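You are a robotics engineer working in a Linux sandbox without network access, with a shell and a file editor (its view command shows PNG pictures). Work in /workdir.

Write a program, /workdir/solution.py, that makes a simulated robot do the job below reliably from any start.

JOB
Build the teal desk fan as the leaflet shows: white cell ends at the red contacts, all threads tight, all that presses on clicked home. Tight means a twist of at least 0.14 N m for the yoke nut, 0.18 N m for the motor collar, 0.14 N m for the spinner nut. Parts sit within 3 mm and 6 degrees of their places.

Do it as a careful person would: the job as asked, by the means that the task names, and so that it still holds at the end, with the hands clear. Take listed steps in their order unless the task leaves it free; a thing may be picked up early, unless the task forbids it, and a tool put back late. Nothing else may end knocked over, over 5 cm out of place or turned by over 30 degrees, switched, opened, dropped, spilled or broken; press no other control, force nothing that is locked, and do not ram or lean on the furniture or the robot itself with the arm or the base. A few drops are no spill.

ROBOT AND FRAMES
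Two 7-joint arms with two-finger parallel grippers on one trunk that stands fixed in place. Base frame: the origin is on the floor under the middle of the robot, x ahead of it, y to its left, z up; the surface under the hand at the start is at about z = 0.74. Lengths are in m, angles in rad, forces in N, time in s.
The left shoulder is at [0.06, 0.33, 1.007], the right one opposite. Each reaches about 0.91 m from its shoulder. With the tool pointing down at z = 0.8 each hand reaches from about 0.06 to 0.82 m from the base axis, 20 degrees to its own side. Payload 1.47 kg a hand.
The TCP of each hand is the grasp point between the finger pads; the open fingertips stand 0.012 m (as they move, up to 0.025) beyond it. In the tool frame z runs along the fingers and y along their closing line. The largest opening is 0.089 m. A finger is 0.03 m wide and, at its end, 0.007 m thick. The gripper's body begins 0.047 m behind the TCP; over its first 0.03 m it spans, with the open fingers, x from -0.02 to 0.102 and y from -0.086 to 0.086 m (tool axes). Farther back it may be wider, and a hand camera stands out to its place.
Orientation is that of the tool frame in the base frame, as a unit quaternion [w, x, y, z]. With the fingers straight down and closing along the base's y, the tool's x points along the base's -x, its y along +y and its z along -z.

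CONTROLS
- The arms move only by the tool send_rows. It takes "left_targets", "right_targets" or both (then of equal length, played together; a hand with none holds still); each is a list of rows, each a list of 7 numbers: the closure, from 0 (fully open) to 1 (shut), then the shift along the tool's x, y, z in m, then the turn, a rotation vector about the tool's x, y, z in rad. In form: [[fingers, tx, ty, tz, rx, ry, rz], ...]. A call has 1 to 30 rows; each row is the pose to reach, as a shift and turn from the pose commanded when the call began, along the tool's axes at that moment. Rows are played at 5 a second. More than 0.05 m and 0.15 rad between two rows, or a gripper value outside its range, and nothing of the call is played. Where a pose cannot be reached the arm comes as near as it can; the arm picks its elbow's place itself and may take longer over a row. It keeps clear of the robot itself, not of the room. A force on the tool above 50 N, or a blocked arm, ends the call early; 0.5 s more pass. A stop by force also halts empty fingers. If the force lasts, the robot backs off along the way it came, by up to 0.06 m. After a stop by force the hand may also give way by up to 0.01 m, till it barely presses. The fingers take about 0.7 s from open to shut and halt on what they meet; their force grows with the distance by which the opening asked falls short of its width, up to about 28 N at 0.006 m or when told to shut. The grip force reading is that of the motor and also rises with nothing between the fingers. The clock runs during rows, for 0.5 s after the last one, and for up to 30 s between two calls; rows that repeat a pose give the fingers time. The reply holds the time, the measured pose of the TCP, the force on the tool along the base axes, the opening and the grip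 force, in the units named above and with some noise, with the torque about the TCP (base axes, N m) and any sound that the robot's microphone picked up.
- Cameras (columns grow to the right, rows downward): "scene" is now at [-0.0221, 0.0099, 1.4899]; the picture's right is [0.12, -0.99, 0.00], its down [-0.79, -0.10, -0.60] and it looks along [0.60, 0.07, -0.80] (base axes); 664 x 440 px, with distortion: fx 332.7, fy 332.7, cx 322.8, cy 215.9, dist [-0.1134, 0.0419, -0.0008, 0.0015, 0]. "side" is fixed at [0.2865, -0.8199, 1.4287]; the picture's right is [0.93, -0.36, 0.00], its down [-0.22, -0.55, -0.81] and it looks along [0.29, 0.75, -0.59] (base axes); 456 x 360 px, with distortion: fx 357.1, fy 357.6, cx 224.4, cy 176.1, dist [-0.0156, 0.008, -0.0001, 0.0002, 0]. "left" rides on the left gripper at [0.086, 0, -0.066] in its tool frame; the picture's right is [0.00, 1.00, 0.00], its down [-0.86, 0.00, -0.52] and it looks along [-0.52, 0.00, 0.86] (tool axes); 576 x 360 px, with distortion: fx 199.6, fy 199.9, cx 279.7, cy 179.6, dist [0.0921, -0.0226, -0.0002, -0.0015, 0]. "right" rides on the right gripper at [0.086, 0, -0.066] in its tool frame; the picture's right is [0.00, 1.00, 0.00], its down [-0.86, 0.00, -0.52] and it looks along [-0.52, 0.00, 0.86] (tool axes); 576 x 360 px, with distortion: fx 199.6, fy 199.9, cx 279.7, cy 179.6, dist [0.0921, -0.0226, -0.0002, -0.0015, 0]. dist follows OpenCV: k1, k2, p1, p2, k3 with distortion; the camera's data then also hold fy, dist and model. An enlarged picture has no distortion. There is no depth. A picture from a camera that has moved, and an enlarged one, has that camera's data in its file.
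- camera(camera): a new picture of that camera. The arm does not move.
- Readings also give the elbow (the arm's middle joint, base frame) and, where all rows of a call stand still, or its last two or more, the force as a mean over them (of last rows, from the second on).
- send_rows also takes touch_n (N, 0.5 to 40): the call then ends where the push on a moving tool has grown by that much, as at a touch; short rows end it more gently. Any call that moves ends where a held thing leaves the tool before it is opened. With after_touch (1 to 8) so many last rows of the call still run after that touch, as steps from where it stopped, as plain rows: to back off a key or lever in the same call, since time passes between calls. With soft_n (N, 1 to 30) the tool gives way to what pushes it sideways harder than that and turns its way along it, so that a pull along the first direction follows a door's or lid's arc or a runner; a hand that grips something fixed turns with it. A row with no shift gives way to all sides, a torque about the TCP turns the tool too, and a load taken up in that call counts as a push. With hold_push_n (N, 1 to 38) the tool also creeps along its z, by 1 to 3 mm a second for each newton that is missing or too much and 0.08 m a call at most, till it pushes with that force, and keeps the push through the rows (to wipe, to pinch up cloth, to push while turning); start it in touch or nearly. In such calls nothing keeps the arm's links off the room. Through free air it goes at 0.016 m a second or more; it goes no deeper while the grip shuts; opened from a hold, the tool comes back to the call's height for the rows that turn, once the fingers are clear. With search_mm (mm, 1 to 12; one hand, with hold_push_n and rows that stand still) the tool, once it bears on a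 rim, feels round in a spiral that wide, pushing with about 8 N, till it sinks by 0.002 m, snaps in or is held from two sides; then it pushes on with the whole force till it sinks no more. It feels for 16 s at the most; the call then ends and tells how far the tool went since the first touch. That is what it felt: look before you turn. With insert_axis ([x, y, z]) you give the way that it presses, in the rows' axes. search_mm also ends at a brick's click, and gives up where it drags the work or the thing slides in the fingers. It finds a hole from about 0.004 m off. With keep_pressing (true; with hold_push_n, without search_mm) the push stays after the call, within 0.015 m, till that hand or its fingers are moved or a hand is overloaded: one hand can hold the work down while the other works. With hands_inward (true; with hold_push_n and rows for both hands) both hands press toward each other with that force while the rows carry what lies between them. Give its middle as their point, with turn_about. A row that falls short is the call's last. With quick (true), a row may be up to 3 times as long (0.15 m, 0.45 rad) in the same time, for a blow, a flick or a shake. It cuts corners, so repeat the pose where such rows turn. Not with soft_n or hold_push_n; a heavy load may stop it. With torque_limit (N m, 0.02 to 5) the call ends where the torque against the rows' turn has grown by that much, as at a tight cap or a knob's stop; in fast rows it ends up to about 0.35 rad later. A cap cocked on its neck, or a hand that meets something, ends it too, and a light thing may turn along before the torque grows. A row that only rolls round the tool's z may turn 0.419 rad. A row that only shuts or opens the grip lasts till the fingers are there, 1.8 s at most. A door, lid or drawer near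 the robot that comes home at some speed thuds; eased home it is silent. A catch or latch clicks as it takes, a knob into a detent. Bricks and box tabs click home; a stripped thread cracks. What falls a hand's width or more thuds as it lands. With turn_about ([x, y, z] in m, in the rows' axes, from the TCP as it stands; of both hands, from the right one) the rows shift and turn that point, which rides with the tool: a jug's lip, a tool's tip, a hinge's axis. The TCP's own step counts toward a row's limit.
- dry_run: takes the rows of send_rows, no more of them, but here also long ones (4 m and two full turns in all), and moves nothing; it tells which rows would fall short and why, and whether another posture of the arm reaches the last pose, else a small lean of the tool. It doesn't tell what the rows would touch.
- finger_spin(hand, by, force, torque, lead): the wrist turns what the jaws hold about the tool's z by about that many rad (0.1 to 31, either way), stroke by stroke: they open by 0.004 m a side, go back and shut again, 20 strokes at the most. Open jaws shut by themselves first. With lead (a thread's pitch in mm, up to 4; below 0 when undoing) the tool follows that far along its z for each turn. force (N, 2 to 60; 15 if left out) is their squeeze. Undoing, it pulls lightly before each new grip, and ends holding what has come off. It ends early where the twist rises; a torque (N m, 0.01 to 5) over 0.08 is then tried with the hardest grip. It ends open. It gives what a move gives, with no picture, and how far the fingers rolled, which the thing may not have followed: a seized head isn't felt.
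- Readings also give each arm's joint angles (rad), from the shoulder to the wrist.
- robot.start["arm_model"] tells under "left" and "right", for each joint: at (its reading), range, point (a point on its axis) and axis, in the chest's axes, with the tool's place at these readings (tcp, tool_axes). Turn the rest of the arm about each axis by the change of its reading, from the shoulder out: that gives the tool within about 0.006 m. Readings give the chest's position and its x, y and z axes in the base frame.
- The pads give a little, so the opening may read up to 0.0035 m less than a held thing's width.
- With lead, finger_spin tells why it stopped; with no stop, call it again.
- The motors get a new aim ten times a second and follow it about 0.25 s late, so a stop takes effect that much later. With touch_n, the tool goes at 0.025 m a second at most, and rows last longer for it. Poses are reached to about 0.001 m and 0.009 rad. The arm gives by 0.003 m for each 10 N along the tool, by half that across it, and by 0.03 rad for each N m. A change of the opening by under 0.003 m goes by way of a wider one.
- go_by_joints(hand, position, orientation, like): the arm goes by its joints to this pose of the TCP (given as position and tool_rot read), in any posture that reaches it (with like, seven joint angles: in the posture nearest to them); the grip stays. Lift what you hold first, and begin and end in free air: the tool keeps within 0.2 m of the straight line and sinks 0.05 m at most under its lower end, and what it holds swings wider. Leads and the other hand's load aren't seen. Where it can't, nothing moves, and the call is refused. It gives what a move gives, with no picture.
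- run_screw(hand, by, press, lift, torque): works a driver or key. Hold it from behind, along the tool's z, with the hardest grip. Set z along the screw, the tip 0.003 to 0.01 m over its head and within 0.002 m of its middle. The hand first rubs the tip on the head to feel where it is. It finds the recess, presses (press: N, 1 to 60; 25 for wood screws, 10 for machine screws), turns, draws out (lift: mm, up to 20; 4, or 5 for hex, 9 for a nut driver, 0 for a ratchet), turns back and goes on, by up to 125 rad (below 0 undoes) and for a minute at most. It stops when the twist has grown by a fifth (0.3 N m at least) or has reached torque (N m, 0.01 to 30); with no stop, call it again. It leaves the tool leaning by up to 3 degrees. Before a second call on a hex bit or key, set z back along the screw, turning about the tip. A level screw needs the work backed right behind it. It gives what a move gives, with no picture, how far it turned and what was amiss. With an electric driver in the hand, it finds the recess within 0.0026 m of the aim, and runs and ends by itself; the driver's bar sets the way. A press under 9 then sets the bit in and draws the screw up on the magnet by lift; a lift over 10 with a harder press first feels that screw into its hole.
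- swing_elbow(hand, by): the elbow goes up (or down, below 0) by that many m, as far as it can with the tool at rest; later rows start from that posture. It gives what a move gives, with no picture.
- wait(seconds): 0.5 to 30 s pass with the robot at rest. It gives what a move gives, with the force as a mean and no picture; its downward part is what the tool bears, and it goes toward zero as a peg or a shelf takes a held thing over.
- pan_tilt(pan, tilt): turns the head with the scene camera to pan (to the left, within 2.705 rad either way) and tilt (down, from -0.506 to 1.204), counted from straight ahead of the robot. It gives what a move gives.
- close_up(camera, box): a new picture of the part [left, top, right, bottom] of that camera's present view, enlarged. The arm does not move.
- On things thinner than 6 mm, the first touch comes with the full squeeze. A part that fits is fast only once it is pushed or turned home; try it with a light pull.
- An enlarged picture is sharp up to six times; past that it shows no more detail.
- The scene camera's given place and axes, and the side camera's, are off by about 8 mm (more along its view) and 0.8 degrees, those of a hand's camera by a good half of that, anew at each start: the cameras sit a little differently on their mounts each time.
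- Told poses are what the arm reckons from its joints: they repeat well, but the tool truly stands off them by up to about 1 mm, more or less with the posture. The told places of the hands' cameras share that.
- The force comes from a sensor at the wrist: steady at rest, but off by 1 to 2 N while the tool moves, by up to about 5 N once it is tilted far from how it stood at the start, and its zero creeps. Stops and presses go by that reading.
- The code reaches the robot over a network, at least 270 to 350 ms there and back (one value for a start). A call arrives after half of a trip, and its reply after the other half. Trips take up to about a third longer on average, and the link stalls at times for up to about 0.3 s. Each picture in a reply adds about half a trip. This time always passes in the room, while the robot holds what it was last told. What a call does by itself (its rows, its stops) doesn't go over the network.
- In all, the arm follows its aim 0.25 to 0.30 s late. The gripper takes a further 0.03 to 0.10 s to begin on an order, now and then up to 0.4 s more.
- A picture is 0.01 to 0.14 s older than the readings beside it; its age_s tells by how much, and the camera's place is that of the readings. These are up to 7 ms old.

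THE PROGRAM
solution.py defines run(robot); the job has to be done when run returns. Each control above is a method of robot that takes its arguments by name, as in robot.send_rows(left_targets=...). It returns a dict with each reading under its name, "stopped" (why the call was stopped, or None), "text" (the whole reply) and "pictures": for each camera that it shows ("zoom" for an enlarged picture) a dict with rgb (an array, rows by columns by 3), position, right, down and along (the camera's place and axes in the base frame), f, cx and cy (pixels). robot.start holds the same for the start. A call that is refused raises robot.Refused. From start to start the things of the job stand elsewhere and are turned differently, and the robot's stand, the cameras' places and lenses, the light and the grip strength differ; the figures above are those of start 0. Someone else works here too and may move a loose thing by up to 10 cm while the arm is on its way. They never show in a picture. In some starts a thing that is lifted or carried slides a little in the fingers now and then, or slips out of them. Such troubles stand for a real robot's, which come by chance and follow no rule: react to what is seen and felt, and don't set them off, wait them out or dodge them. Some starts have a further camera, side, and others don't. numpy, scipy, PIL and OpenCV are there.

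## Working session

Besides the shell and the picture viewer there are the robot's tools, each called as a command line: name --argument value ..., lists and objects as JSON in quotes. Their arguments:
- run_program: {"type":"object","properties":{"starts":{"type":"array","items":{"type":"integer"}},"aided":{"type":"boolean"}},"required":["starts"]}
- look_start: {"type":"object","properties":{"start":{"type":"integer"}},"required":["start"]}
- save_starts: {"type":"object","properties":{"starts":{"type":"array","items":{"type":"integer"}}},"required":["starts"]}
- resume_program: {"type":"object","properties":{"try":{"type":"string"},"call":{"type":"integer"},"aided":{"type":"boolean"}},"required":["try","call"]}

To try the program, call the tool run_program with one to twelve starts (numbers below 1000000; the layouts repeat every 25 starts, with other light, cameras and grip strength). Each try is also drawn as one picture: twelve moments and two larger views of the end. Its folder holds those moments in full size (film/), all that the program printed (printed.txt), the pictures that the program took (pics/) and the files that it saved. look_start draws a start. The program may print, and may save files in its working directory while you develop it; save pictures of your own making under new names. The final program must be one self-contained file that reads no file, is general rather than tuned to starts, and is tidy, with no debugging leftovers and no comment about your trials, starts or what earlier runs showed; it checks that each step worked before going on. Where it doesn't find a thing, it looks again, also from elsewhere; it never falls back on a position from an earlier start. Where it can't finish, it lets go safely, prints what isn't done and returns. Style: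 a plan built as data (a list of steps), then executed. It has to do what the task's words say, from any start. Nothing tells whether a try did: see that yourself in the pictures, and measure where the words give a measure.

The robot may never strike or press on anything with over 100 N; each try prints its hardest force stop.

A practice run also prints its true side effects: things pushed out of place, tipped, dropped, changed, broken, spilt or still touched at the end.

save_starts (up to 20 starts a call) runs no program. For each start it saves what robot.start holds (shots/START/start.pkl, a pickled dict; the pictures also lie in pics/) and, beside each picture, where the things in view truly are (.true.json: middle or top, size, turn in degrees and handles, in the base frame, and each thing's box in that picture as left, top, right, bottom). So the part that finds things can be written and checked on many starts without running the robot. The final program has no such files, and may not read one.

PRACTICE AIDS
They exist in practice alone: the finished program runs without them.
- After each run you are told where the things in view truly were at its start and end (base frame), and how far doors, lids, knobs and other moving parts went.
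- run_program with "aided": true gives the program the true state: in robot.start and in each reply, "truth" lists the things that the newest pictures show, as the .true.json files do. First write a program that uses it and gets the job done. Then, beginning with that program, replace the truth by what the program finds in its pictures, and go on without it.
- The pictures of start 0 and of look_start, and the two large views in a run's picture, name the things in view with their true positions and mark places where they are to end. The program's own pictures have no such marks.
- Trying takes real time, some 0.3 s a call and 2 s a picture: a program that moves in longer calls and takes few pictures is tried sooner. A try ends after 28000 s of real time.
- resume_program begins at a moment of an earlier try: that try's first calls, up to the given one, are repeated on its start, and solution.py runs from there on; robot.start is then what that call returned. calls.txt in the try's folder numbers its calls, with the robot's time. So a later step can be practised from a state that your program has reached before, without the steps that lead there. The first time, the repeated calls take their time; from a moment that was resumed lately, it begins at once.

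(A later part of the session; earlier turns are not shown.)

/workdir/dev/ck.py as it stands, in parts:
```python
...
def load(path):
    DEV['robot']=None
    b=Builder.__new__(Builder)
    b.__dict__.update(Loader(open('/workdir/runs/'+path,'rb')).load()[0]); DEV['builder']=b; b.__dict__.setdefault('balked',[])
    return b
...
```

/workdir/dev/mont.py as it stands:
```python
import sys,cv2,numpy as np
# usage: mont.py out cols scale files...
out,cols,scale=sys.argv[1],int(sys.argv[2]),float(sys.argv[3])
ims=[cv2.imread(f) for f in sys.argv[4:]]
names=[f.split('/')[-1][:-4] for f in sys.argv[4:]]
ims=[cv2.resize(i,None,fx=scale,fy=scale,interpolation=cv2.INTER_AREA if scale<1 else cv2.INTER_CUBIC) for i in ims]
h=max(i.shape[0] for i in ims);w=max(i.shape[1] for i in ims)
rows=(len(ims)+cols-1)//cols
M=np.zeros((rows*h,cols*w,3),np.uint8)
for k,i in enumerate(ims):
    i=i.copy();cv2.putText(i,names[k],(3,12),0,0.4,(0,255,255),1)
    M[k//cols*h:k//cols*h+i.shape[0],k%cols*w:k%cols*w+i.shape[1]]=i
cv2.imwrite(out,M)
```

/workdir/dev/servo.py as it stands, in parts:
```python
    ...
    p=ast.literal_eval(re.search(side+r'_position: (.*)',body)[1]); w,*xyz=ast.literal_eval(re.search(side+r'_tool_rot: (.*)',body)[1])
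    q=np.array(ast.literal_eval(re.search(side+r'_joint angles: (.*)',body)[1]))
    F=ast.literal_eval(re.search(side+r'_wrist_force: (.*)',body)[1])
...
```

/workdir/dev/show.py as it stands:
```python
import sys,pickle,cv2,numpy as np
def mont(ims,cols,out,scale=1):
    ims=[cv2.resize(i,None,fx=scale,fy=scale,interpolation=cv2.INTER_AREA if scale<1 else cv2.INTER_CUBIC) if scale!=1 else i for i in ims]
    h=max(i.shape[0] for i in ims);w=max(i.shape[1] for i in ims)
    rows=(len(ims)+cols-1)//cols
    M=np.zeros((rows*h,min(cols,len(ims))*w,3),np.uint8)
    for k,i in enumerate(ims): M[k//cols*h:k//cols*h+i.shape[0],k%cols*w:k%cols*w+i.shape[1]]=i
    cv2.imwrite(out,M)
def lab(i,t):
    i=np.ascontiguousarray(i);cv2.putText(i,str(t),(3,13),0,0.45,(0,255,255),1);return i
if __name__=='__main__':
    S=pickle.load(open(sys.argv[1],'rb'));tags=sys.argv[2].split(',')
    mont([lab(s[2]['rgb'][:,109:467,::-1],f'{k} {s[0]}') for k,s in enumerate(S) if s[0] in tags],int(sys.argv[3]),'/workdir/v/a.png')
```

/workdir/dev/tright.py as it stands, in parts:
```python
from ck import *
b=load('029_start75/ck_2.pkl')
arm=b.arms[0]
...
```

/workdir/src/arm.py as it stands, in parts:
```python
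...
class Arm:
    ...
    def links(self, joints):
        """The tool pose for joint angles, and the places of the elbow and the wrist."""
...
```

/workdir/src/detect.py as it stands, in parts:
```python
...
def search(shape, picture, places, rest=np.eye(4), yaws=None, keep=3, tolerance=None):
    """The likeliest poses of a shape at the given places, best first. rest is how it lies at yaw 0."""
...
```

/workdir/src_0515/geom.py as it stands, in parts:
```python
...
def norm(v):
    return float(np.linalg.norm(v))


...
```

run_program --starts '[93,94,95]' --aided true

```text
start 93: the program ran to its end; ended at 447 s after 250 calls; force stops 0; side effects: none; picture: runs/031_start93/film.png
truly, at the start (base frame, m): desk fan base middle [0.491, -0.048, 0.75], turned -10.0 degrees; steel weight middle [0.378, -0.185, 0.75], turned 3.0 degrees; steel weight middle [0.382, -0.268, 0.75], turned 96.0 degrees; fan yoke middle [0.736, -0.367, 0.795], turned -83.0 degrees; fan drum middle [0.736, 0.184, 0.766], turned -179.0 degrees; fan motor middle [0.65, -0.02, 0.767], turned -81.0 degrees; desk fan impeller middle [0.592, 0.391, 0.749], turned 82.0 degrees; fan cell middle [0.677, -0.135, 0.749], turned 157.0 degrees; fan cell middle [0.448, -0.226, 0.749], turned -8.0 degrees; dial board middle [0.58, -0.489, 0.758], turned -114.0 degrees; base shell middle [0.571, 0.177, 0.765], turned -89.0 degrees; control knob middle [0.617, -0.082, 0.747], turned 38.0 degrees; control knob middle [0.763, -0.194, 0.747], turned 151.0 degrees; yoke nut middle [0.836, -0.413, 0.748], turned -93.0 degrees; pivot clip middle [0.615, -0.193, 0.747], turned 56.0 degrees; pivot clip middle [0.92, -0.334, 0.747], turned 3.0 degrees
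truly, at the end (base frame, m): desk fan base middle [0.41, 0.001, 0.75], turned -90.0 degrees; steel weight middle [0.378, -0.185, 0.75], turned 3.0 degrees; steel weight middle [0.382, -0.268, 0.75], turned 96.0 degrees; fan yoke middle [0.736, -0.367, 0.795], turned -83.0 degrees; fan drum middle [0.736, 0.184, 0.766], turned -179.0 degrees; fan motor middle [0.65, -0.02, 0.767], turned -81.0 degrees; desk fan impeller middle [0.592, 0.391, 0.749], turned 82.0 degrees; fan cell middle [0.677, -0.135, 0.749], turned 157.0 degrees; fan cell middle [0.448, -0.226, 0.749], turned -8.0 degrees; dial board middle [0.58, -0.489, 0.758], turned -114.0 degrees; base shell middle [0.571, 0.177, 0.765], turned -89.0 degrees; control knob middle [0.617, -0.082, 0.747], turned 38.0 degrees; control knob middle [0.763, -0.194, 0.747], turned 151.0 degrees; yoke nut middle [0.577, -0.314, 0.748], turned -15.0 degrees; pivot clip middle [0.479, -0.572, 0.747], turned 149.0 degrees; pivot clip middle [0.92, -0.334, 0.747], turned 3.0 degrees
nut Trouble('the nut is no longer under the hand')
clip1 AttributeError("'NoneType' object has no attribute 'pose'")
spinner AttributeError("'NoneType' object has no attribute 'pose'")
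collar AttributeError("'NoneType' object has no attribute 'pose'")
Not done: weight, cell, cell, dial board, shell, knob, knob, yoke, yoke nut, drum, clip, clip, motor, motor collar, impeller, spinner nut, yoke square on the shell, grille, cap.
calls 250 real 466 cpu 56

start 94: the program ran to its end; ended at 375 s after 205 calls; force stops 1, the hardest at 60 N; side effects: none; picture: runs/031_start94/film.png
truly, at the start (base frame, m): desk fan base middle [0.603, -0.008, 0.75], turned -87.0 degrees; steel weight middle [0.448, -0.001, 0.75], turned 125.0 degrees; steel weight middle [0.5, -0.382, 0.75], turned -164.0 degrees; fan yoke middle [0.769, -0.291, 0.795], turned -83.0 degrees; fan drum middle [0.731, 0.172, 0.766], turned -83.0 degrees; fan motor middle [0.637, -0.288, 0.767], turned -78.0 degrees; desk fan impeller middle [0.573, 0.235, 0.749], turned -90.0 degrees; fan cell middle [0.397, -0.161, 0.749], turned -80.0 degrees; fan cell middle [0.466, -0.067, 0.749], turned 146.0 degrees; dial board middle [0.69, -0.49, 0.758], turned -168.0 degrees; base shell middle [0.394, 0.135, 0.765], turned 69.0 degrees; control knob middle [0.595, 0.15, 0.747], turned 156.0 degrees; control knob middle [0.456, -0.438, 0.747], turned -39.0 degrees; yoke nut middle [0.619, -0.129, 0.748], turned 100.0 degrees; pivot clip middle [0.706, -0.141, 0.747], turned -177.0 degrees; pivot clip middle [0.566, -0.36, 0.747], turned 69.0 degrees
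truly, at the end (base frame, m): desk fan base middle [0.319, -0.03, 0.75], turned -90.0 degrees; steel weight middle [0.448, -0.001, 0.75], turned 125.0 degrees; steel weight middle [0.5, -0.382, 0.75], turned -164.0 degrees; fan yoke middle [0.546, -0.54, 0.795], turned -113.0 degrees; fan drum middle [0.731, 0.172, 0.766], turned -83.0 degrees; fan motor middle [0.637, -0.288, 0.767], turned -78.0 degrees; desk fan impeller middle [0.573, 0.235, 0.749], turned -90.0 degrees; fan cell middle [0.397, -0.161, 0.749], turned -80.0 degrees; fan cell middle [0.466, -0.067, 0.749], turned 146.0 degrees; dial board middle [0.69, -0.49, 0.758], turned -168.0 degrees; base shell middle [0.394, 0.135, 0.765], turned 69.0 degrees; control knob middle [0.535, 0.073, 0.75], turned -8.0 degrees; control knob middle [0.456, -0.438, 0.747], turned -39.0 degrees; yoke nut middle [0.445, -0.263, 0.748], turned 58.0 degrees; pivot clip middle [0.706, -0.141, 0.747], turned -177.0 degrees; pivot clip middle [0.566, -0.36, 0.747], turned 69.0 degrees
spinner AttributeError("'NoneType' object has no attribute 'pose'")
cap AttributeError("'NoneType' object has no attribute 'pose'")
knob1 Trouble('the knob1 is no longer under the hand')
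nut Trouble('the right arm was stopped: stopped (right hand): the force on the tool passed its limit at 60 N (the readings are from after the stop); the commanded pose is now the measured one')
Not done: weight, cell, cell, dial board, shell, knob, knob, yoke, yoke nut, drum, clip, clip, motor, motor collar, impeller, spinner nut, yoke square on the shell, grille, cap.
calls 205 real 402 cpu 56

start 95: the program ran to its end; ended at 321 s after 164 calls; force stops 1, the hardest at 55 N; side effects: df collar is still touched; picture: runs/031_start95/film.png
truly, at the start (base frame, m): desk fan base middle [0.623, 0.005, 0.75], turned -92.0 degrees; steel weight middle [0.445, -0.191, 0.75], turned -146.0 degrees; steel weight middle [0.747, -0.207, 0.75], turned 49.0 degrees; fan yoke middle [0.65, -0.278, 0.795], turned -107.0 degrees; fan drum middle [0.668, 0.205, 0.766], turned -95.0 degrees; fan motor middle [0.731, -0.105, 0.767], turned -89.0 degrees; desk fan impeller middle [0.502, 0.413, 0.749], turned 93.0 degrees; fan cell middle [0.54, -0.18, 0.754], turned -105.0 degrees; fan cell middle [0.666, -0.104, 0.749], turned -169.0 degrees; dial board middle [0.574, -0.408, 0.758], turned -151.0 degrees; base shell middle [0.441, 0.115, 0.765], turned 29.0 degrees; control knob middle [0.512, -0.093, 0.747], turned 141.0 degrees; control knob middle [0.423, -0.032, 0.747], turned 151.0 degrees; yoke nut middle [0.369, -0.299, 0.748], turned 6.0 degrees; pivot clip middle [0.777, -0.089, 0.747], turned 129.0 degrees; pivot clip middle [0.575, -0.469, 0.747], turned -105.0 degrees
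truly, at the end (base frame, m): desk fan base middle [0.41, 0.076, 0.75], turned -90.0 degrees; steel weight middle [0.445, -0.191, 0.75], turned -146.0 degrees; steel weight middle [0.747, -0.207, 0.75], turned 49.0 degrees; fan yoke middle [0.65, -0.278, 0.795], turned -107.0 degrees; fan drum middle [0.668, 0.205, 0.766], turned -95.0 degrees; fan motor middle [0.731, -0.105, 0.767], turned -89.0 degrees; desk fan impeller middle [0.502, 0.413, 0.749], turned 93.0 degrees; fan cell middle [0.54, -0.18, 0.754], turned -105.0 degrees; fan cell middle [0.666, -0.104, 0.749], turned -169.0 degrees; dial board middle [0.574, -0.408, 0.758], turned -151.0 degrees; base shell middle [0.666, 0.492, 0.765], turned 75.0 degrees; control knob middle [0.512, -0.093, 0.747], turned 141.0 degrees; control knob middle [0.423, -0.032, 0.747], turned 151.0 degrees; yoke nut middle [0.369, -0.299, 0.748], turned 6.0 degrees; pivot clip middle [0.777, -0.089, 0.747], turned 129.0 degrees; pivot clip middle [0.524, -0.528, 0.746], turned 157.0 degrees
clip1 AttributeError("'NoneType' object has no attribute 'pose'")
collar Trouble('the right arm was stopped: stopped in row 1 (right hand): the force on the tool passed its limit at 55 N (the readings are from after the stop); the commanded pose is now the measured one')
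weight: the right arm has no clear way
weight: the right arm has no clear way
weight: the right arm has no clear way
weight: the right arm has no clear way
weight: the right arm has no clear way
weight: the right arm has no clear way
weight: the right arm has no clear way
weight: the right arm has no clear way
weight: the right arm has no clear way
weight: the right arm has no clear way
clearing the right hand: the right arm has no clear way
clearing the right hand: the right arm has no clear way
clearing the right hand: the right arm has no clear way
Not done: weight, weight, cell, cell, dial board, shell, knob, knob, yoke, yoke nut, drum, clip, clip, motor, motor collar, impeller, spinner nut, yoke square on the shell, grille, cap.
calls 164 real 385 cpu 88
```

```bash
cd /workdir/runs; for s in 93 94 95; do echo "--- $s"; awk '/STEP 2/{f=1} f' 031_start$s/log.txt | grep -v "^\[.*\] spot" | cut -c1-150 | head -70; done
```

```text
--- 93
[44 109s] === STEP 2 weight 
[46 111s] CHANGES 0.96 [(484, 429, 25, 12, 193.0), (614, 374, 7, 8, 42.0), (77, 373, 81, 34, 796.5), (566, 372, 9, 8, 56.0), (496, 372, 49, 17, 443.0)
[46 111s] === FLIP nut 
[50 120s] last look nut 0.91 1.00 [-0.2   0.27  0.    0.    0.    0.  ] #21
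[52 124s] shut nut 30.00 30.00 [-0.1  0.2  0.3] None 
[57 132s] held nut firm 0.86 0.86 0.87 [-0.66  0.31 -0.68 -0.03 -2.71  0.  ] #22
[59 135s] set down [ 0.73 -0.22  0.34] [0.2 0.  0.5] 
[67 148s] last look nut 0.80 1.00 [-1.03  0.12  0.    0.    0.    0.  ] #27
[69 152s] shut nut 29.20 30.20 [ 0.1 -0.3  0. ] None 
[74 159s] held nut firm 0.89 0.89 0.90 [ 0.26  0.37 -0.35 -0.11 -7.68 -0.  ] #28
[76 162s] set down [-0.17 -0.28 -1.9 ] [0.  0.  1.2] 
[80 168s] DATA nut side 0.69 #30
[82 171s] DATA nut side 0.66 #32
[86 178s] DATA nut side 0.65 #34
[91 186s] last look nut 0.15 1.00 [0.26 0.05 0.   0.   0.   6.  ] #37
[92 189s] TROUBLE Trouble('the nut is no longer under the hand') 
[92 189s] === FLIP clip1 
[98 197s] last look clip1 0.77 1.00 [0.71 1.14 0.   0.   0.   2.5 ] #42
[100 200s] shut clip1 30.80 31.00 [-0.2  0.1 -0.3] None 
[105 208s] held clip1 SUNK 0.59 0.74 0.83 [ 1.95  0.2  -1.99  2.58 -6.52 -3.94] #43
[107 212s] set down [-0.11  0.56 -1.49] [-0.2 -0.2  0.9] 
[111 217s] DATA clip1 side 0.73 #45
[113 220s] DATA clip1 side 0.72 #47
[116 226s] DATA clip1 side 0.79 #49
[120 233s] DATA clip1 side 0.88 #51
[124 239s] last look clip1 0.49 1.00 [  0.85  -0.3    0.     0.     0.   -11.76] #53
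[126 242s] shut clip1 30.80 31.00 [ 0.   0.3 -0.2] None 
[129 245s] held clip1 SWUNG 0.40 0.34 0.74 [  -0.51    0.94    0.24   -0.43 -232.36   10.44] #54
[131 250s] set down [-0.08  0.1  -1.16] [-0.1 -0.1  0.1] 
[149 282s] TROUBLE AttributeError("'NoneType' object has no attribute 'pose'") 
[149 282s] === FLIP spinner 
[154 292s] last look spinner 0.91 1.00 [ 0.42 -0.41  0.    0.    0.    0.  ] #61
[156 295s] shut spinner 21.60 22.40 [-0.8  0.4 -0.1] None 
[158 297s] REFUSED [ 0.5   1.2  -0.04  0.84  0.56  0.67  2.22] [ 0.52  0.01  0.    2.58  1.96 -0.53 -1.08] 
[172 318s] held spinner firm 0.78 0.77 0.76 [-0.92  0.01  0.   -0.1   1.1   0.  ] #62
[174 322s] set down [ 0.38 -0.9  -1.15] [-0.2  0.   1. ] 
[179 329s] DATA spinner side 0.78 #64
[181 332s] DATA spinner side 0.71 #66
[183 336s] DATA spinner side 0.69 #68
[196 355s] last look spinner 0.35 1.00 [-0.67  0.35  0.    0.    0.   -8.33] #75
[198 359s] shut spinner 21.60 22.40 [-0.2 -0.1  0.3] None 
[201 364s] held spinner SWUNG 0.28 0.30 0.51 [ -3.8   -0.05   5.35   0.   -24.37   0.  ] #76
[203 368s] set down [ 0.49 -0.01 -5.13] [-0.3 -0.1  0.3] 
[204 369s] TROUBLE AttributeError("'NoneType' object has no attribute 'pose'") 
[204 369s] === FLIP collar 
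[210 380s] last look collar 0.82 1.00 [-0.03  0.57  0.    0.    0.    0.  ] #79
[212 384s] shut collar 45.20 46.30 [ 0.  -0.3 -0.5] None 
[217 392s] held collar firm 0.76 0.77 0.76 [ 0.81  0.26 -0.76  0.47 -2.07 -0.  ] #80
[219 396s] set down [ 0.09 -0.4   1.17] [-0.3 -0.7  0.1] 
[225 405s] DATA collar side 0.82 #82
[227 409s] DATA collar side 0.80 #84
[230 414s] DATA collar side 0.88 #86
[234 421s] DATA collar side 0.62 #88
[240 430s] last look collar 0.56 1.00 [0.45 0.42 0.   0.   0.   6.4 ] #91
[242 434s] shut collar 45.60 46.30 [-0.3 -0.1 -0.2] None 
[245 437s] held collar firm 0.58 0.56 0.64 [ 0.79  0.3   0.17  0.   -2.98  0.  ] #92
[247 441s] set down [-0.3  -0.4  -0.06] [-0.5 -0.5 -0.1] 
[249 444s] TROUBLE AttributeError("'NoneType' object has no attribute 'pose'") 
[249 444s] CHECKPOINT 3 call 249 real 464 
[250 447s] CHECKPOINT 99 call 250 real 466 
--- 94
[45 104s] === STEP 2 weight 
[47 107s] CHANGES 0.52 [(620, 429, 9, 12, 83.5), (474, 424, 8, 7, 42.0), (645, 412, 18, 13, 97.0), (477, 410, 9, 10, 70.0), (456, 410, 16, 10, 115.5),
[47 107s] === FLIP spinner 
[48 107s] leaflet  0.46 [ -1.29   4.49   0.     0.     0.   -30.01] #18
[52 122s] last look yoke 0.81 1.00 [ 0.1  -0.43  0.    0.    0.    0.35] #25
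[54 127s] shut yoke 8.10 8.00 [ 0.1  0.  -0.1] None 
[59 135s] held yoke firm 0.73 0.73 0.74 [-0.02  1.03 -0.71 -1.53 -3.21  0.51] #26
[61 140s] set down [0.55 0.39 0.6 ] [ 0.4 -0.4 -0.5] 
[67 148s] last look spinner 0.85 1.00 [-0.02 -0.03  0.    0.    0.    0.  ] #28
[69 152s] shut spinner 22.10 22.40 [ 0.  -0.2 -0.4] None 
[74 160s] held spinner SUNK 0.40 0.67 0.69 [-0.62  1.17 -1.11  0.01  1.69 -0.01] #29
[76 163s] set down [ 0.08 -0.18  0.31] [ 0.4 -0.3 -0.3] 
[80 170s] DATA spinner side 0.92 #31
[82 173s] DATA spinner side 0.92 #33
[86 181s] last look spinner 0.56 1.00 [-0.28  0.14  0.    0.    0.    6.2 ] #35
[88 185s] shut spinner 22.10 22.40 [ 0.4 -0.2 -0.3] None 
[91 189s] held spinner firm 0.73 0.72 0.78 [-0.7   1.12  0.2   0.   -1.03  0.  ] #36
[93 193s] set down [ 0.66  0.19 -0.7 ] [ 0.3 -0.6  0.1] 
[95 197s] TROUBLE AttributeError("'NoneType' object has no attribute 'pose'") 
[95 197s] === FLIP cap 
[100 204s] last look cap 0.82 1.00 [-0.12  0.13  0.    0.    0.    0.  ] #38
[102 208s] shut cap 37.70 38.30 [0.4 0.1 0. ] None 
[105 210s] REFUSED [-0.02  0.61  0.    1.56  0.59  1.22  1.01] [ 0.84  0.67  0.    1.63 -1.14  1.17  2.2 ] 
[113 221s] held cap firm 0.69 0.71 0.80 [-0.12  0.91 -0.3   0.05 -4.62  0.  ] #39
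[115 225s] set down [-0.11  0.69 -0.94] [ 0.2 -0.4  0. ] 
[120 234s] DATA cap side 0.81 #41
[122 238s] DATA cap side 0.83 #43
[126 244s] DATA cap side 0.82 #45
[133 256s] last look cap 0.48 1.00 [-0.05  0.01  0.    0.    0.    5.73] #49
[135 260s] shut cap 37.20 38.30 [ 0.8 -0.1 -0.1] None 
[138 264s] held cap firm 0.57 0.58 0.71 [0.12 0.89 0.02 0.02 2.41 0.  ] #50
[140 268s] set down [-0.17  0.44  0.08] [ 0.5 -0.2  0.5] 
[151 285s] TROUBLE AttributeError("'NoneType' object has no attribute 'pose'") 
[151 285s] === FLIP knob1 
[156 293s] last look knob1 0.70 1.00 [-0.09 -0.29  0.    0.    0.    0.  ] #61
[158 296s] shut knob1 20.00 20.40 [-0.4 -0.3  0.6] None 
[161 302s] held knob1 firm 0.80 0.81 0.79 [ 0.48  0.25 -0.32 -0.05 -1.32 -0.  ] #62
[163 306s] set down [ 0.15 -0.36 -1.37] [-0.3  0.   0.8] 
[168 314s] DATA knob1 side 0.91 #64
[170 318s] DATA knob1 side 0.76 #66
[173 322s] DATA knob1 side 0.95 #68
[178 330s] last look knob1 0.27 1.00 [-1.05 -0.33  0.    0.    0.    0.  ] #71
[179 332s] TROUBLE Trouble('the knob1 is no longer under the hand') 
[179 332s] === FLIP nut 
[184 342s] last look nut 0.91 1.00 [-0.18 -0.59  0.    0.    0.    0.  ] #75
[186 345s] shut nut 29.90 30.20 [0.7 0.2 0.1] None 
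[189 348s] REFUSED [ 0.5   0.95  0.02  1.03 -0.41  1.58 -0.71] [-0.44  0.04  0.    2.73 -1.69 -0.5   0.71] 
[197 361s] TROUBLE Trouble('the right arm was stopped: stopped (right hand): the force on the tool passed its limit at 60 N (the readings are from aft
[200 364s] held nut firm 0.92 0.93 0.93 [-1.22  0.95 -0.58 -0.01 -4.47 -0.  ] #76
[202 368s] set down [ 0.11 -0.4  -0.85] [-0.2 -0.8  1.1] 
[204 371s] CHECKPOINT 3 call 204 real 399 
[205 375s] CHECKPOINT 99 call 205 real 402 
--- 95
[59 141s] === STEP 2 weight 
[61 144s] CHANGES 0.35 [(623, 402, 41, 19, 346.5), (28, 401, 29, 9, 194.0), (98, 400, 8, 7, 42.0), (185, 371, 7, 8, 42.0), (498, 351, 9, 8, 56.0), (12
[61 144s] === FLIP clip1 
[65 152s] last look clip1 0.82 1.00 [-0.29  0.12  0.    0.    0.   13.13] #28
[67 155s] shut clip1 30.80 31.00 [ 0.4 -0.4  0.4] None 
[70 158s] REFUSED [-0.46  0.48 -0.02  1.85  0.67  1.06  0.95] [-0.4   0.15  0.    2.64  0.   -0.22 -0.  ] 
[77 167s] held clip1 firm 0.61 0.66 0.92 [ 0.49  0.01 -0.01  0.08 -4.79 -1.85] #29
[79 172s] set down [-0.12 -0.21  0.02] [ 0.1 -0.2  0.2] 
[83 177s] DATA clip1 side 0.89 #31
[85 180s] DATA clip1 side 0.80 #33
[89 187s] DATA clip1 side 0.90 #35
[93 196s] DATA clip1 side 0.86 #37
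[113 235s] last look clip1 0.58 1.00 [-0.67  0.11  0.    0.    0.    5.92] #44
[115 239s] shut clip1 30.80 31.00 [ 0.6 -0.5  0.2] None 
[118 241s] held clip1 firm 0.55 0.59 0.76 [ 0.03 -0.04 -0.16  0.12  6.48 -1.62] #45
[120 245s] set down [0.59 0.01 0.25] [ 0.3 -0.1  0.3] 
[138 280s] TROUBLE AttributeError("'NoneType' object has no attribute 'pose'") 
[138 280s] === FLIP collar 
[144 290s] last look collar 0.80 1.00 [0.15 0.45 0.   0.   0.   0.  ] #52
[146 294s] shut collar 45.60 46.30 [ 0.3 -0.3  0.5] None 
[149 297s] REFUSED [-0.05  0.88  0.01  1.33  0.72  0.65  1.78] [-0.69  0.55  0.    2.08 -2.09 -1.2   0.53] 
[160 315s] REFUSED [-2.1   1.61  1.53  2.49 -0.81  0.92 -1.05] [-0.71  0.81  0.    2.05 -2.02 -1.1   0.31] 
[163 320s] TROUBLE Trouble('the right arm was stopped: stopped in row 1 (right hand): the force on the tool passed its limit at 55 N (the readings are
[164 321s] TROUBLE the right arm has no clear way  
[164 321s] TROUBLE the right arm has no clear way  
[164 321s] TROUBLE the right arm has no clear way  
[164 321s] TROUBLE the right arm has no clear way  
[164 321s] TROUBLE the right arm has no clear way  
[164 321s] TROUBLE the right arm has no clear way  
[164 321s] TROUBLE the right arm has no clear way  
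[164 321s] TROUBLE the right arm has no clear way  
[164 321s] TROUBLE the right arm has no clear way  
[164 321s] TROUBLE the right arm has no clear way  
[164 321s] CHECKPOINT 99 call 164 real 385 
```

```bash
cd /workdir/runs; sed -n '148,166p' 031_start95/calls.txt | cut -c1-260; echo; sed -n '188,199p' 031_start94/calls.txt | cut -c1-260; grep -c REFUSED 0[23]*/log.txt | grep -v ":0"; awk '/^\[150\]/{f=1} /^\[164\]/{f=0} f' 031_start95/replies.txt | grep -E "^\[|right.*joint|stopped|short" | cut -c1-230
```

```text
148 299.7 s send_rows
149 301.3 s send_rows
150 303.0 s send_rows
151 304.5 s send_rows
152 306.0 s send_rows
153 307.7 s send_rows
154 309.2 s send_rows
155 310.8 s send_rows
156 313.1 s send_rows
157 315.4 s send_rows
158 317.3 s send_rows
159 318.7 s send_rows
160 319.9 s send_rows
161 321.0 s send_rows

188 349.5 s send_rows
189 350.9 s send_rows
190 352.2 s send_rows
191 353.4 s send_rows
192 354.7 s send_rows
193 356.3 s send_rows
194 358.0 s send_rows
195 361.2 s go_by_joints
196 362.3 s send_rows
197 364.0 s go_by_joints
198 364.3 s close_up
199 366.3 s send_rows
020_start2/log.txt:1
021_start28/log.txt:1
021_start43/log.txt:1
025_start53/log.txt:1
029_start76/log.txt:1
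029_start79/log.txt:6
029_start81/log.txt:1
029_start87/log.txt:2
030_start90/log.txt:3
030_start91/log.txt:4
030_start92/log.txt:2
031_start93/log.txt:1
031_start94/log.txt:2
031_start95/log.txt:3
[150] send_rows {} [(3, [1.0, 0.0493, -0.0641, -0.0351, 0.2016, 0.1569, -0.2964])]
right_joint angles: [-0.037, 0.857, -0.103, 1.389, 0.569, 0.501, 1.588]
right joints allow a turn about the tool's z of: [1.745, -5.585]
[151] send_rows {} [(3, [1.0, 0.0484, -0.045, -0.0253, 0.163, 0.1391, -0.3272])]
right_joint angles: [-0.042, 0.827, -0.159, 1.466, 0.445, 0.309, 1.344]
right joints allow a turn about the tool's z of: [2.094, -5.236]
[152] send_rows {} [(3, [1.0, 0.0385, -0.0248, -0.0191, 0.134, 0.1061, -0.3501])]
right_joint angles: [-0.098, 0.791, -0.134, 1.546, 0.326, 0.108, 1.061]
right joints allow a turn about the tool's z of: [2.443, -5.061]
[153] send_rows {} [(3, [1.0, 0.0206, -0.0093, -0.0181, 0.1217, 0.0629, -0.3612])]
right_joint angles: [-0.232, 0.745, 0.0, 1.648, 0.168, -0.096, 0.764]
right joints allow a turn about the tool's z of: [3.142, -5.061]
[154] send_rows {} [(3, [1.0, -0.0018, -0.0029, -0.0219, 0.1279, 0.0183, -0.3584])]
right_joint angles: [-0.452, 0.707, 0.216, 1.778, -0.093, -0.271, 0.513]
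right joints allow a turn about the tool's z of: [5.585, -6.283]
[155] send_rows {} [(3, [1.0, -0.0233, -0.0075, -0.0291, 0.151, -0.0186, -0.3412])]
right_joint angles: [-0.74, 0.702, 0.466, 1.904, -0.459, -0.354, 0.349]
right joints allow a turn about the tool's z of: [5.585, -5.934]
[156] send_rows {} [(3, [1.0, -0.0389, -0.0223, -0.0374, 0.1855, -0.0399, -0.3111])]
right_joint angles: [-1.082, 0.759, 0.75, 2.021, -0.909, -0.321, 0.237]
right joints allow a turn about the tool's z of: [5.76, -4.014]
[157] send_rows {} [(3, [1.0, -0.0447, -0.0437, -0.0442, 0.2239, -0.0413, -0.2714])]
right_joint angles: [-1.585, 1.166, 1.255, 2.183, -1.211, 0.099, -0.143]
right joints allow a turn about the tool's z of: [5.236, -2.967]
[158] send_rows {} [(3, [1.0, -0.0394, -0.0665, -0.0475, 0.2581, -0.0222, -0.2262])]
right_joint angles: [-1.868, 1.452, 1.438, 2.377, -1.018, 0.503, -0.696]
right joints allow a turn about the tool's z of: [5.236, -2.443]
[159] send_rows {} [(3, [1.0, -0.0247, -0.0852, -0.0461, 0.2816, 0.0136, -0.1791])]
right_joint angles: [-2.1, 1.611, 1.532, 2.489, -0.813, 0.923, -1.049]
right joints allow a turn about the tool's z of: [5.411, -2.094]
[161] send_rows {} [(3, [1.0, -0.0509, 0.0374, 0.0648, -0.0866, -0.0743, 0.1674])]
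right_joint angles: [-1.906, 1.525, 1.321, 2.419, -1.007, 0.661, -0.843]
right joints allow a turn about the tool's z of: [5.236, -2.269]
[162] send_rows {} [(2, [1.0, -0.0431, 0.0222, 0.0515, -0.1009, -0.0665, 0.0857])]
right_joint angles: [-1.77, 1.429, 1.155, 2.391, -1.234, 0.401, -0.614]
right joints allow a turn about the tool's z of: [5.411, -2.443]
[163] send_rows {} [(1, [1.0, -0.031, 0.0106, 0.0297, -0.0913, -0.0241, 0.0073])]
right_joint angles: [-1.768, 1.422, 1.15, 2.395, -1.241, 0.382, -0.609]
right joints allow a turn about the tool's z of: [5.411, -2.443]
stopped in row 1 (right hand): the force on the tool passed its limit at 55 N (the readings are from after the stop); the commanded pose is now the measured one
```

```bash
cd /workdir/dev; python mont.py /tmp/m.png 3 0.55 ../runs/031_start93/fits/03[567]_*.jpg ../runs/031_start94/fits/0{69,70,71}_*.jpg ../runs/031_start93/fits/0{53,54,75}_*.jpg
```

```text
(no output)
```

View /tmp/m.png

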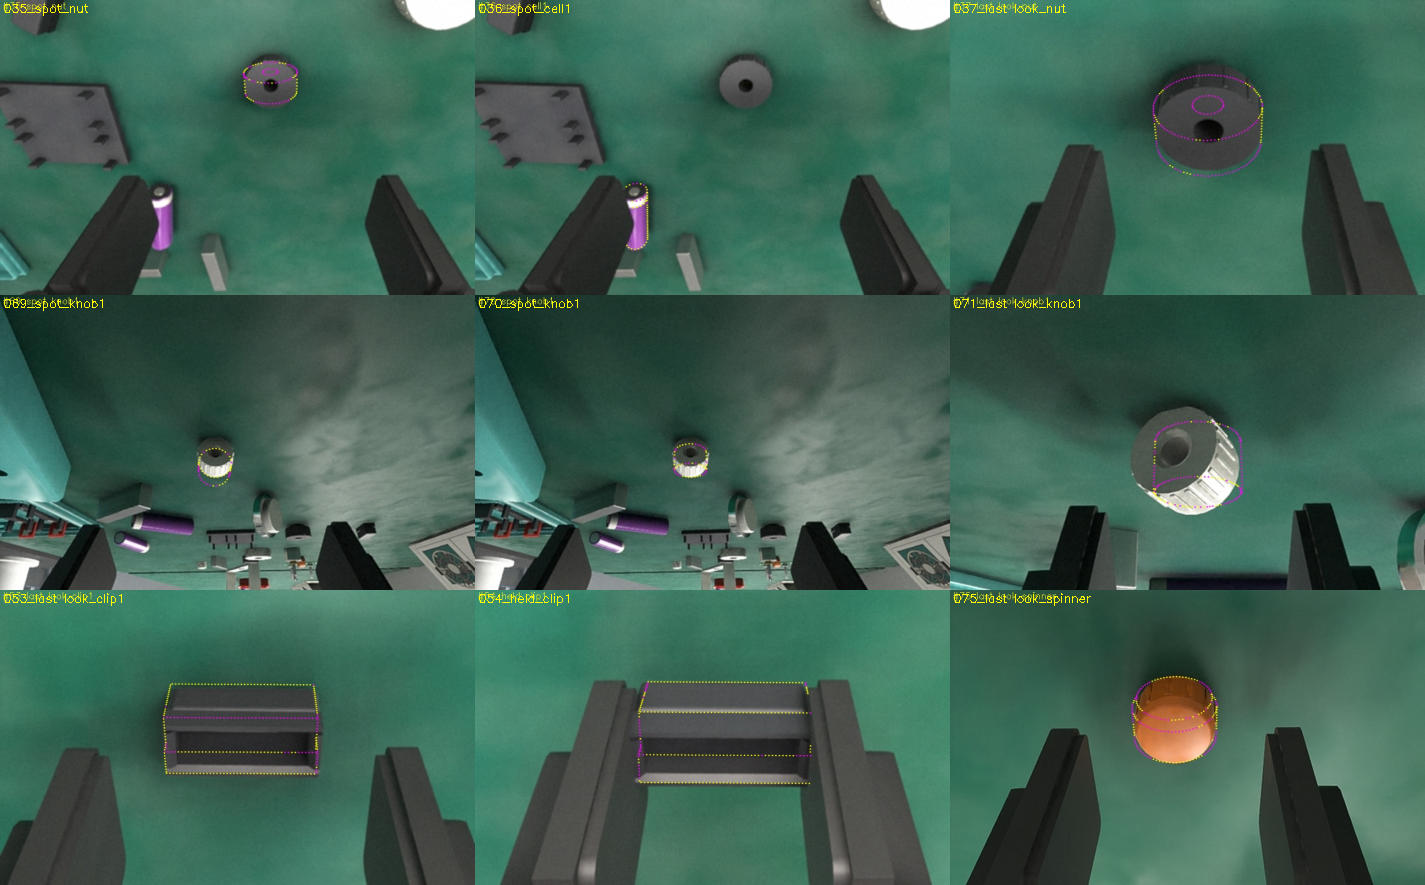

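```bash
cd /workdir/dev; cat > trefused.py <<'EOF'
from ck import *
import glob
b=load('029_start75/ck_2.pkl')
for f in sorted(glob.glob('/workdir/runs/0[23]*/log.txt')):
    R=open(f.replace('log.txt','replies.txt')).read()
    for l in open(f):
        if 'REFUSED' in l:
            n=int(l[1:].split()[0])
            q=[np.array(x.split(),float) for x in re.findall(r'REFUSED \[(.*?)\] \[(.*?)\]',l)[0]]
            m=re.search(r'\[%d\] .*?\n(.*?)\n\['%(n+1),R,re.S)
            js={s:np.array(eval(re.search(s+r'_joint angles: (.*)',re.search(r'\[%d\] .*?\n(.*?)\n\['%(n+1),R,re.S).group(1)).group(1))) for s in ('left','right') if s+'_joint angles' in m.group(1)}
            side=min(js,key=lambda s:norm(js[s]-q[0]))
            arm=b.arms[side=='right']
            P=np.array([arm.links(x)[0][:3,3] for x in np.linspace(q[0],q[1],41)])
            d=P[-1]-P[0]; t=np.clip((P-P[0])@d/(d@d),0,1)
            off=np.linalg.norm(P-P[0]-t[:,None]*d,axis=1).max()
            off2=np.linalg.norm(P-np.linspace(P[0],P[-1],41),axis=1).max()
            print(f.split('/')[3],n,side,'off %.2f %.2f sink %.3f'%(off,off2,min(P[0,2],P[-1,2])-P[:,2].min()),q[0],q[1],P[0],P[-1])
EOF
python trefused.py
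```

```text
020_start2 248 right off 0.10 0.11 sink 0.079 [-0.24  0.11 -0.01  2.91 -0.01 -0.87 -0.  ] [-0.51  0.33  0.    1.87  0.47  1.33  0.74] [ 0.5  -0.44  0.89] [ 0.51 -0.47  0.89]
021_start28 79 left off 0.13 0.14 sink 0.000 [ 0.89  0.48  0.03  1.85 -0.02  0.81 -0.98] [-0.   -0.71  0.    1.89 -0.    1.97 -0.  ] [ 0.4  -0.11  0.82] [0.27 0.33 1.22]
021_start43 189 right off 0.03 0.03 sink 0.009 [0.27 0.48 0.01 1.73 0.36 1.41 0.55] [-0.69  0.92  0.    1.35  0.78  1.97 -2.55] [ 0.49 -0.12  0.86] [ 0.51 -0.47  0.86]
025_start53 292 left off 0.21 0.22 sink 0.000 [ 1.33  0.55 -0.02  1.64 -0.04  0.51  0.1 ] [-0.   -0.71  0.    1.89 -0.    1.97 -0.  ] [ 0.24 -0.34  0.9 ] [0.27 0.33 1.22]
029_start76 176 left off 0.03 0.03 sink 0.023 [ 0.34  0.5   0.06  1.77  0.73  1.04 -1.55] [ 1.18  0.11  0.    2.29 -0.67  0.76  1.86] [0.53 0.   0.86] [ 0.3  -0.07  0.86]
029_start79 297 right off 0.03 0.03 sink 0.009 [0.25 0.04 0.05 2.43 0.01 1.25 0.02] [ 0.27  0.47  0.    2.05 -1.19  1.13  2.43] [ 0.31 -0.25  0.83] [ 0.58 -0.37  0.83]
029_start79 360 right off 0.05 0.06 sink 0.048 [-0.06  0.44 -0.01  2.79  0.01 -1.08  0.01] [-0.08  0.36  0.    2.    0.    0.79 -0.  ] [ 0.53 -0.37  0.83] [ 0.58 -0.37  0.83]
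029_start79 419 right off 0.10 0.11 sink 0.074 [ 0.15  0.74  0.02  1.12 -0.21  1.83 -0.35] [-0.08  0.08  0.    2.76 -0.   -0.69  0.  ] [ 0.59 -0.3   0.92] [ 0.56 -0.37  0.92]
029_start79 443 right off 0.08 0.09 sink 0.073 [-0.17  0.19 -0.04  2.77 -0.23 -0.81  0.05] [ 0.12  0.54  0.    1.55 -0.47  1.42 -0.8 ] [ 0.55 -0.38  0.89] [ 0.59 -0.37  0.89]
029_start79 465 right off 0.01 0.01 sink 0.000 [ 0.11  0.7   0.01  1.57 -0.48  1.27 -0.7 ] [ 0.27  0.56  0.    2.03 -1.23  1.1   2.5 ] [ 0.6  -0.36  0.8 ] [ 0.58 -0.37  0.79]
029_start79 507 right off 0.01 0.01 sink 0.000 [ 0.04  0.43 -0.04  2.08 -0.91  0.7  -1.08] [ 0.27  0.47  0.    2.05 -1.19  1.12  2.43] [ 0.59 -0.41  0.79] [ 0.58 -0.37  0.83]
029_start81 541 left off 0.10 0.11 sink 0.093 [ 0.58 -0.04  0.04  2.92  0.35 -0.74 -0.11] [0.09 0.58 0.   1.51 0.63 1.7  0.73] [0.46 0.14 0.92] [0.52 0.14 0.92]
029_start87 83 right off 0.13 0.13 sink 0.000 [ 0.87  0.5  -0.01  1.84 -0.    0.81 -0.7 ] [ 0.   -0.71  0.    1.89  0.    1.97  0.  ] [0.43 0.09 0.81] [ 0.27 -0.33  1.22]
029_start87 113 right off 0.11 0.11 sink 0.000 [ 0.69  0.3   0.04  2.16 -0.03  0.69 -0.82] [ 0.   -0.71  0.    1.89  0.    1.97  0.  ] [ 0.42 -0.01  0.81] [ 0.27 -0.33  1.22]
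030_start90 70 right off 0.04 0.04 sink 0.000 [ 0.32  0.67  0.01  1.72 -0.93  0.54 -1.52] [ 0.06 -0.23  0.    2.83  0.   -0.45 -0.  ] [ 0.7  -0.16  0.8 ] [ 0.53 -0.3   0.98]
030_start90 262 right off 0.18 0.20 sink 0.066 [ 0.96  0.46  0.03  1.65 -0.07  1.6  -0.1 ] [ 1.49  0.3   0.    2.56  1.2  -0.87 -0.31] [0.32 0.03 0.89] [0.31 0.07 0.89]
030_start90 320 left off 0.02 0.02 sink 0.000 [ 0.44  0.52 -0.01  1.92 -0.81  0.84 -1.04] [ 0.59  1.06  0.    1.11 -0.66  1.75  2.49] [0.6  0.19 0.8 ] [0.58 0.17 0.79]
030_start91 105 right off 0.01 0.01 sink 0.000 [-0.32  0.69  0.01  1.58  0.45  1.29  0.66] [-0.79  0.47  0.    2.05  1.2   1.12 -2.43] [ 0.59 -0.4   0.8 ] [ 0.53 -0.55  0.83]
030_start91 153 right off 0.00 0.01 sink 0.000 [-0.58  0.39  0.    2.13  0.95  0.7   1.05] [-0.79  0.47  0.    2.05  1.2   1.12 -2.43] [ 0.53 -0.54  0.8 ] [ 0.53 -0.55  0.83]
030_start91 301 right off 0.44 0.44 sink 0.000 [ 0.23  1.04  0.06  1.5   2.26 -1.39 -0.5 ] [ 0.   -0.71  0.    1.89  0.    1.97  0.  ] [ 0.48 -0.41  0.79] [ 0.27 -0.33  1.22]
030_start91 336 right off 0.00 0.00 sink 0.000 [-0.52  0.43  0.    2.02  0.51  1.11  0.62] [-0.66  0.67  0.    1.67  0.63  1.62 -2.62] [ 0.48 -0.47  0.8 ] [ 0.49 -0.48  0.83]
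030_start92 237 right off 0.18 0.19 sink 0.031 [ 0.07  0.58 -0.03  1.72 -1.36 -0.43  1.07] [ 0.21  0.68  0.    1.13 -0.    1.91 -0.  ] [ 0.73 -0.13  0.95] [ 0.55 -0.22  0.95]
030_start92 280 right off 0.10 0.10 sink 0.044 [ 0.23  0.12  0.07  2.35 -1.04  0.49 -1.42] [ 0.21  0.29  0.    2.86  0.   -1.    0.  ] [ 0.55 -0.22  0.86] [ 0.51 -0.23  0.86]
031_start93 158 left off 0.09 0.15 sink 0.000 [ 0.5   1.2  -0.04  0.84  0.56  0.67  2.22] [ 0.52  0.01  0.    2.58  1.96 -0.53 -1.08] [ 0.76 -0.09  0.8 ] [0.43 0.32 0.86]
031_start94 105 right off 0.07 0.08 sink 0.051 [-0.02  0.61  0.    1.56  0.59  1.22  1.01] [ 0.84  0.67  0.    1.63 -1.14  1.17  2.2 ] [ 0.63 -0.23  0.86] [ 0.59 -0.    0.86]
031_start94 189 right off 0.23 0.23 sink 0.007 [ 0.5   0.95  0.02  1.03 -0.41  1.58 -0.71] [-0.44  0.04  0.    2.73 -1.69 -0.5   0.71] [ 0.62 -0.12  0.83] [ 0.41 -0.29  0.83]
031_start95 70 right off 0.04 0.06 sink 0.032 [-0.46  0.48 -0.02  1.85  0.67  1.06  0.95] [-0.4   0.15  0.    2.64  0.   -0.22 -0.  ] [ 0.57 -0.47  0.83] [ 0.51 -0.52  0.83]
031_start95 149 right off 0.22 0.24 sink 0.001 [-0.05  0.88  0.01  1.33  0.72  0.65  1.78] [-0.69  0.55  0.    2.08 -2.09 -1.2   0.53] [ 0.8  -0.3   0.81] [ 0.46 -0.37  0.89]
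031_start95 160 right off 0.13 0.17 sink 0.104 [-2.1   1.61  1.53  2.49 -0.81  0.92 -1.05] [-0.71  0.81  0.    2.05 -2.02 -1.1   0.31] [ 0.46 -0.37  0.89] [ 0.46 -0.37  0.79]
```

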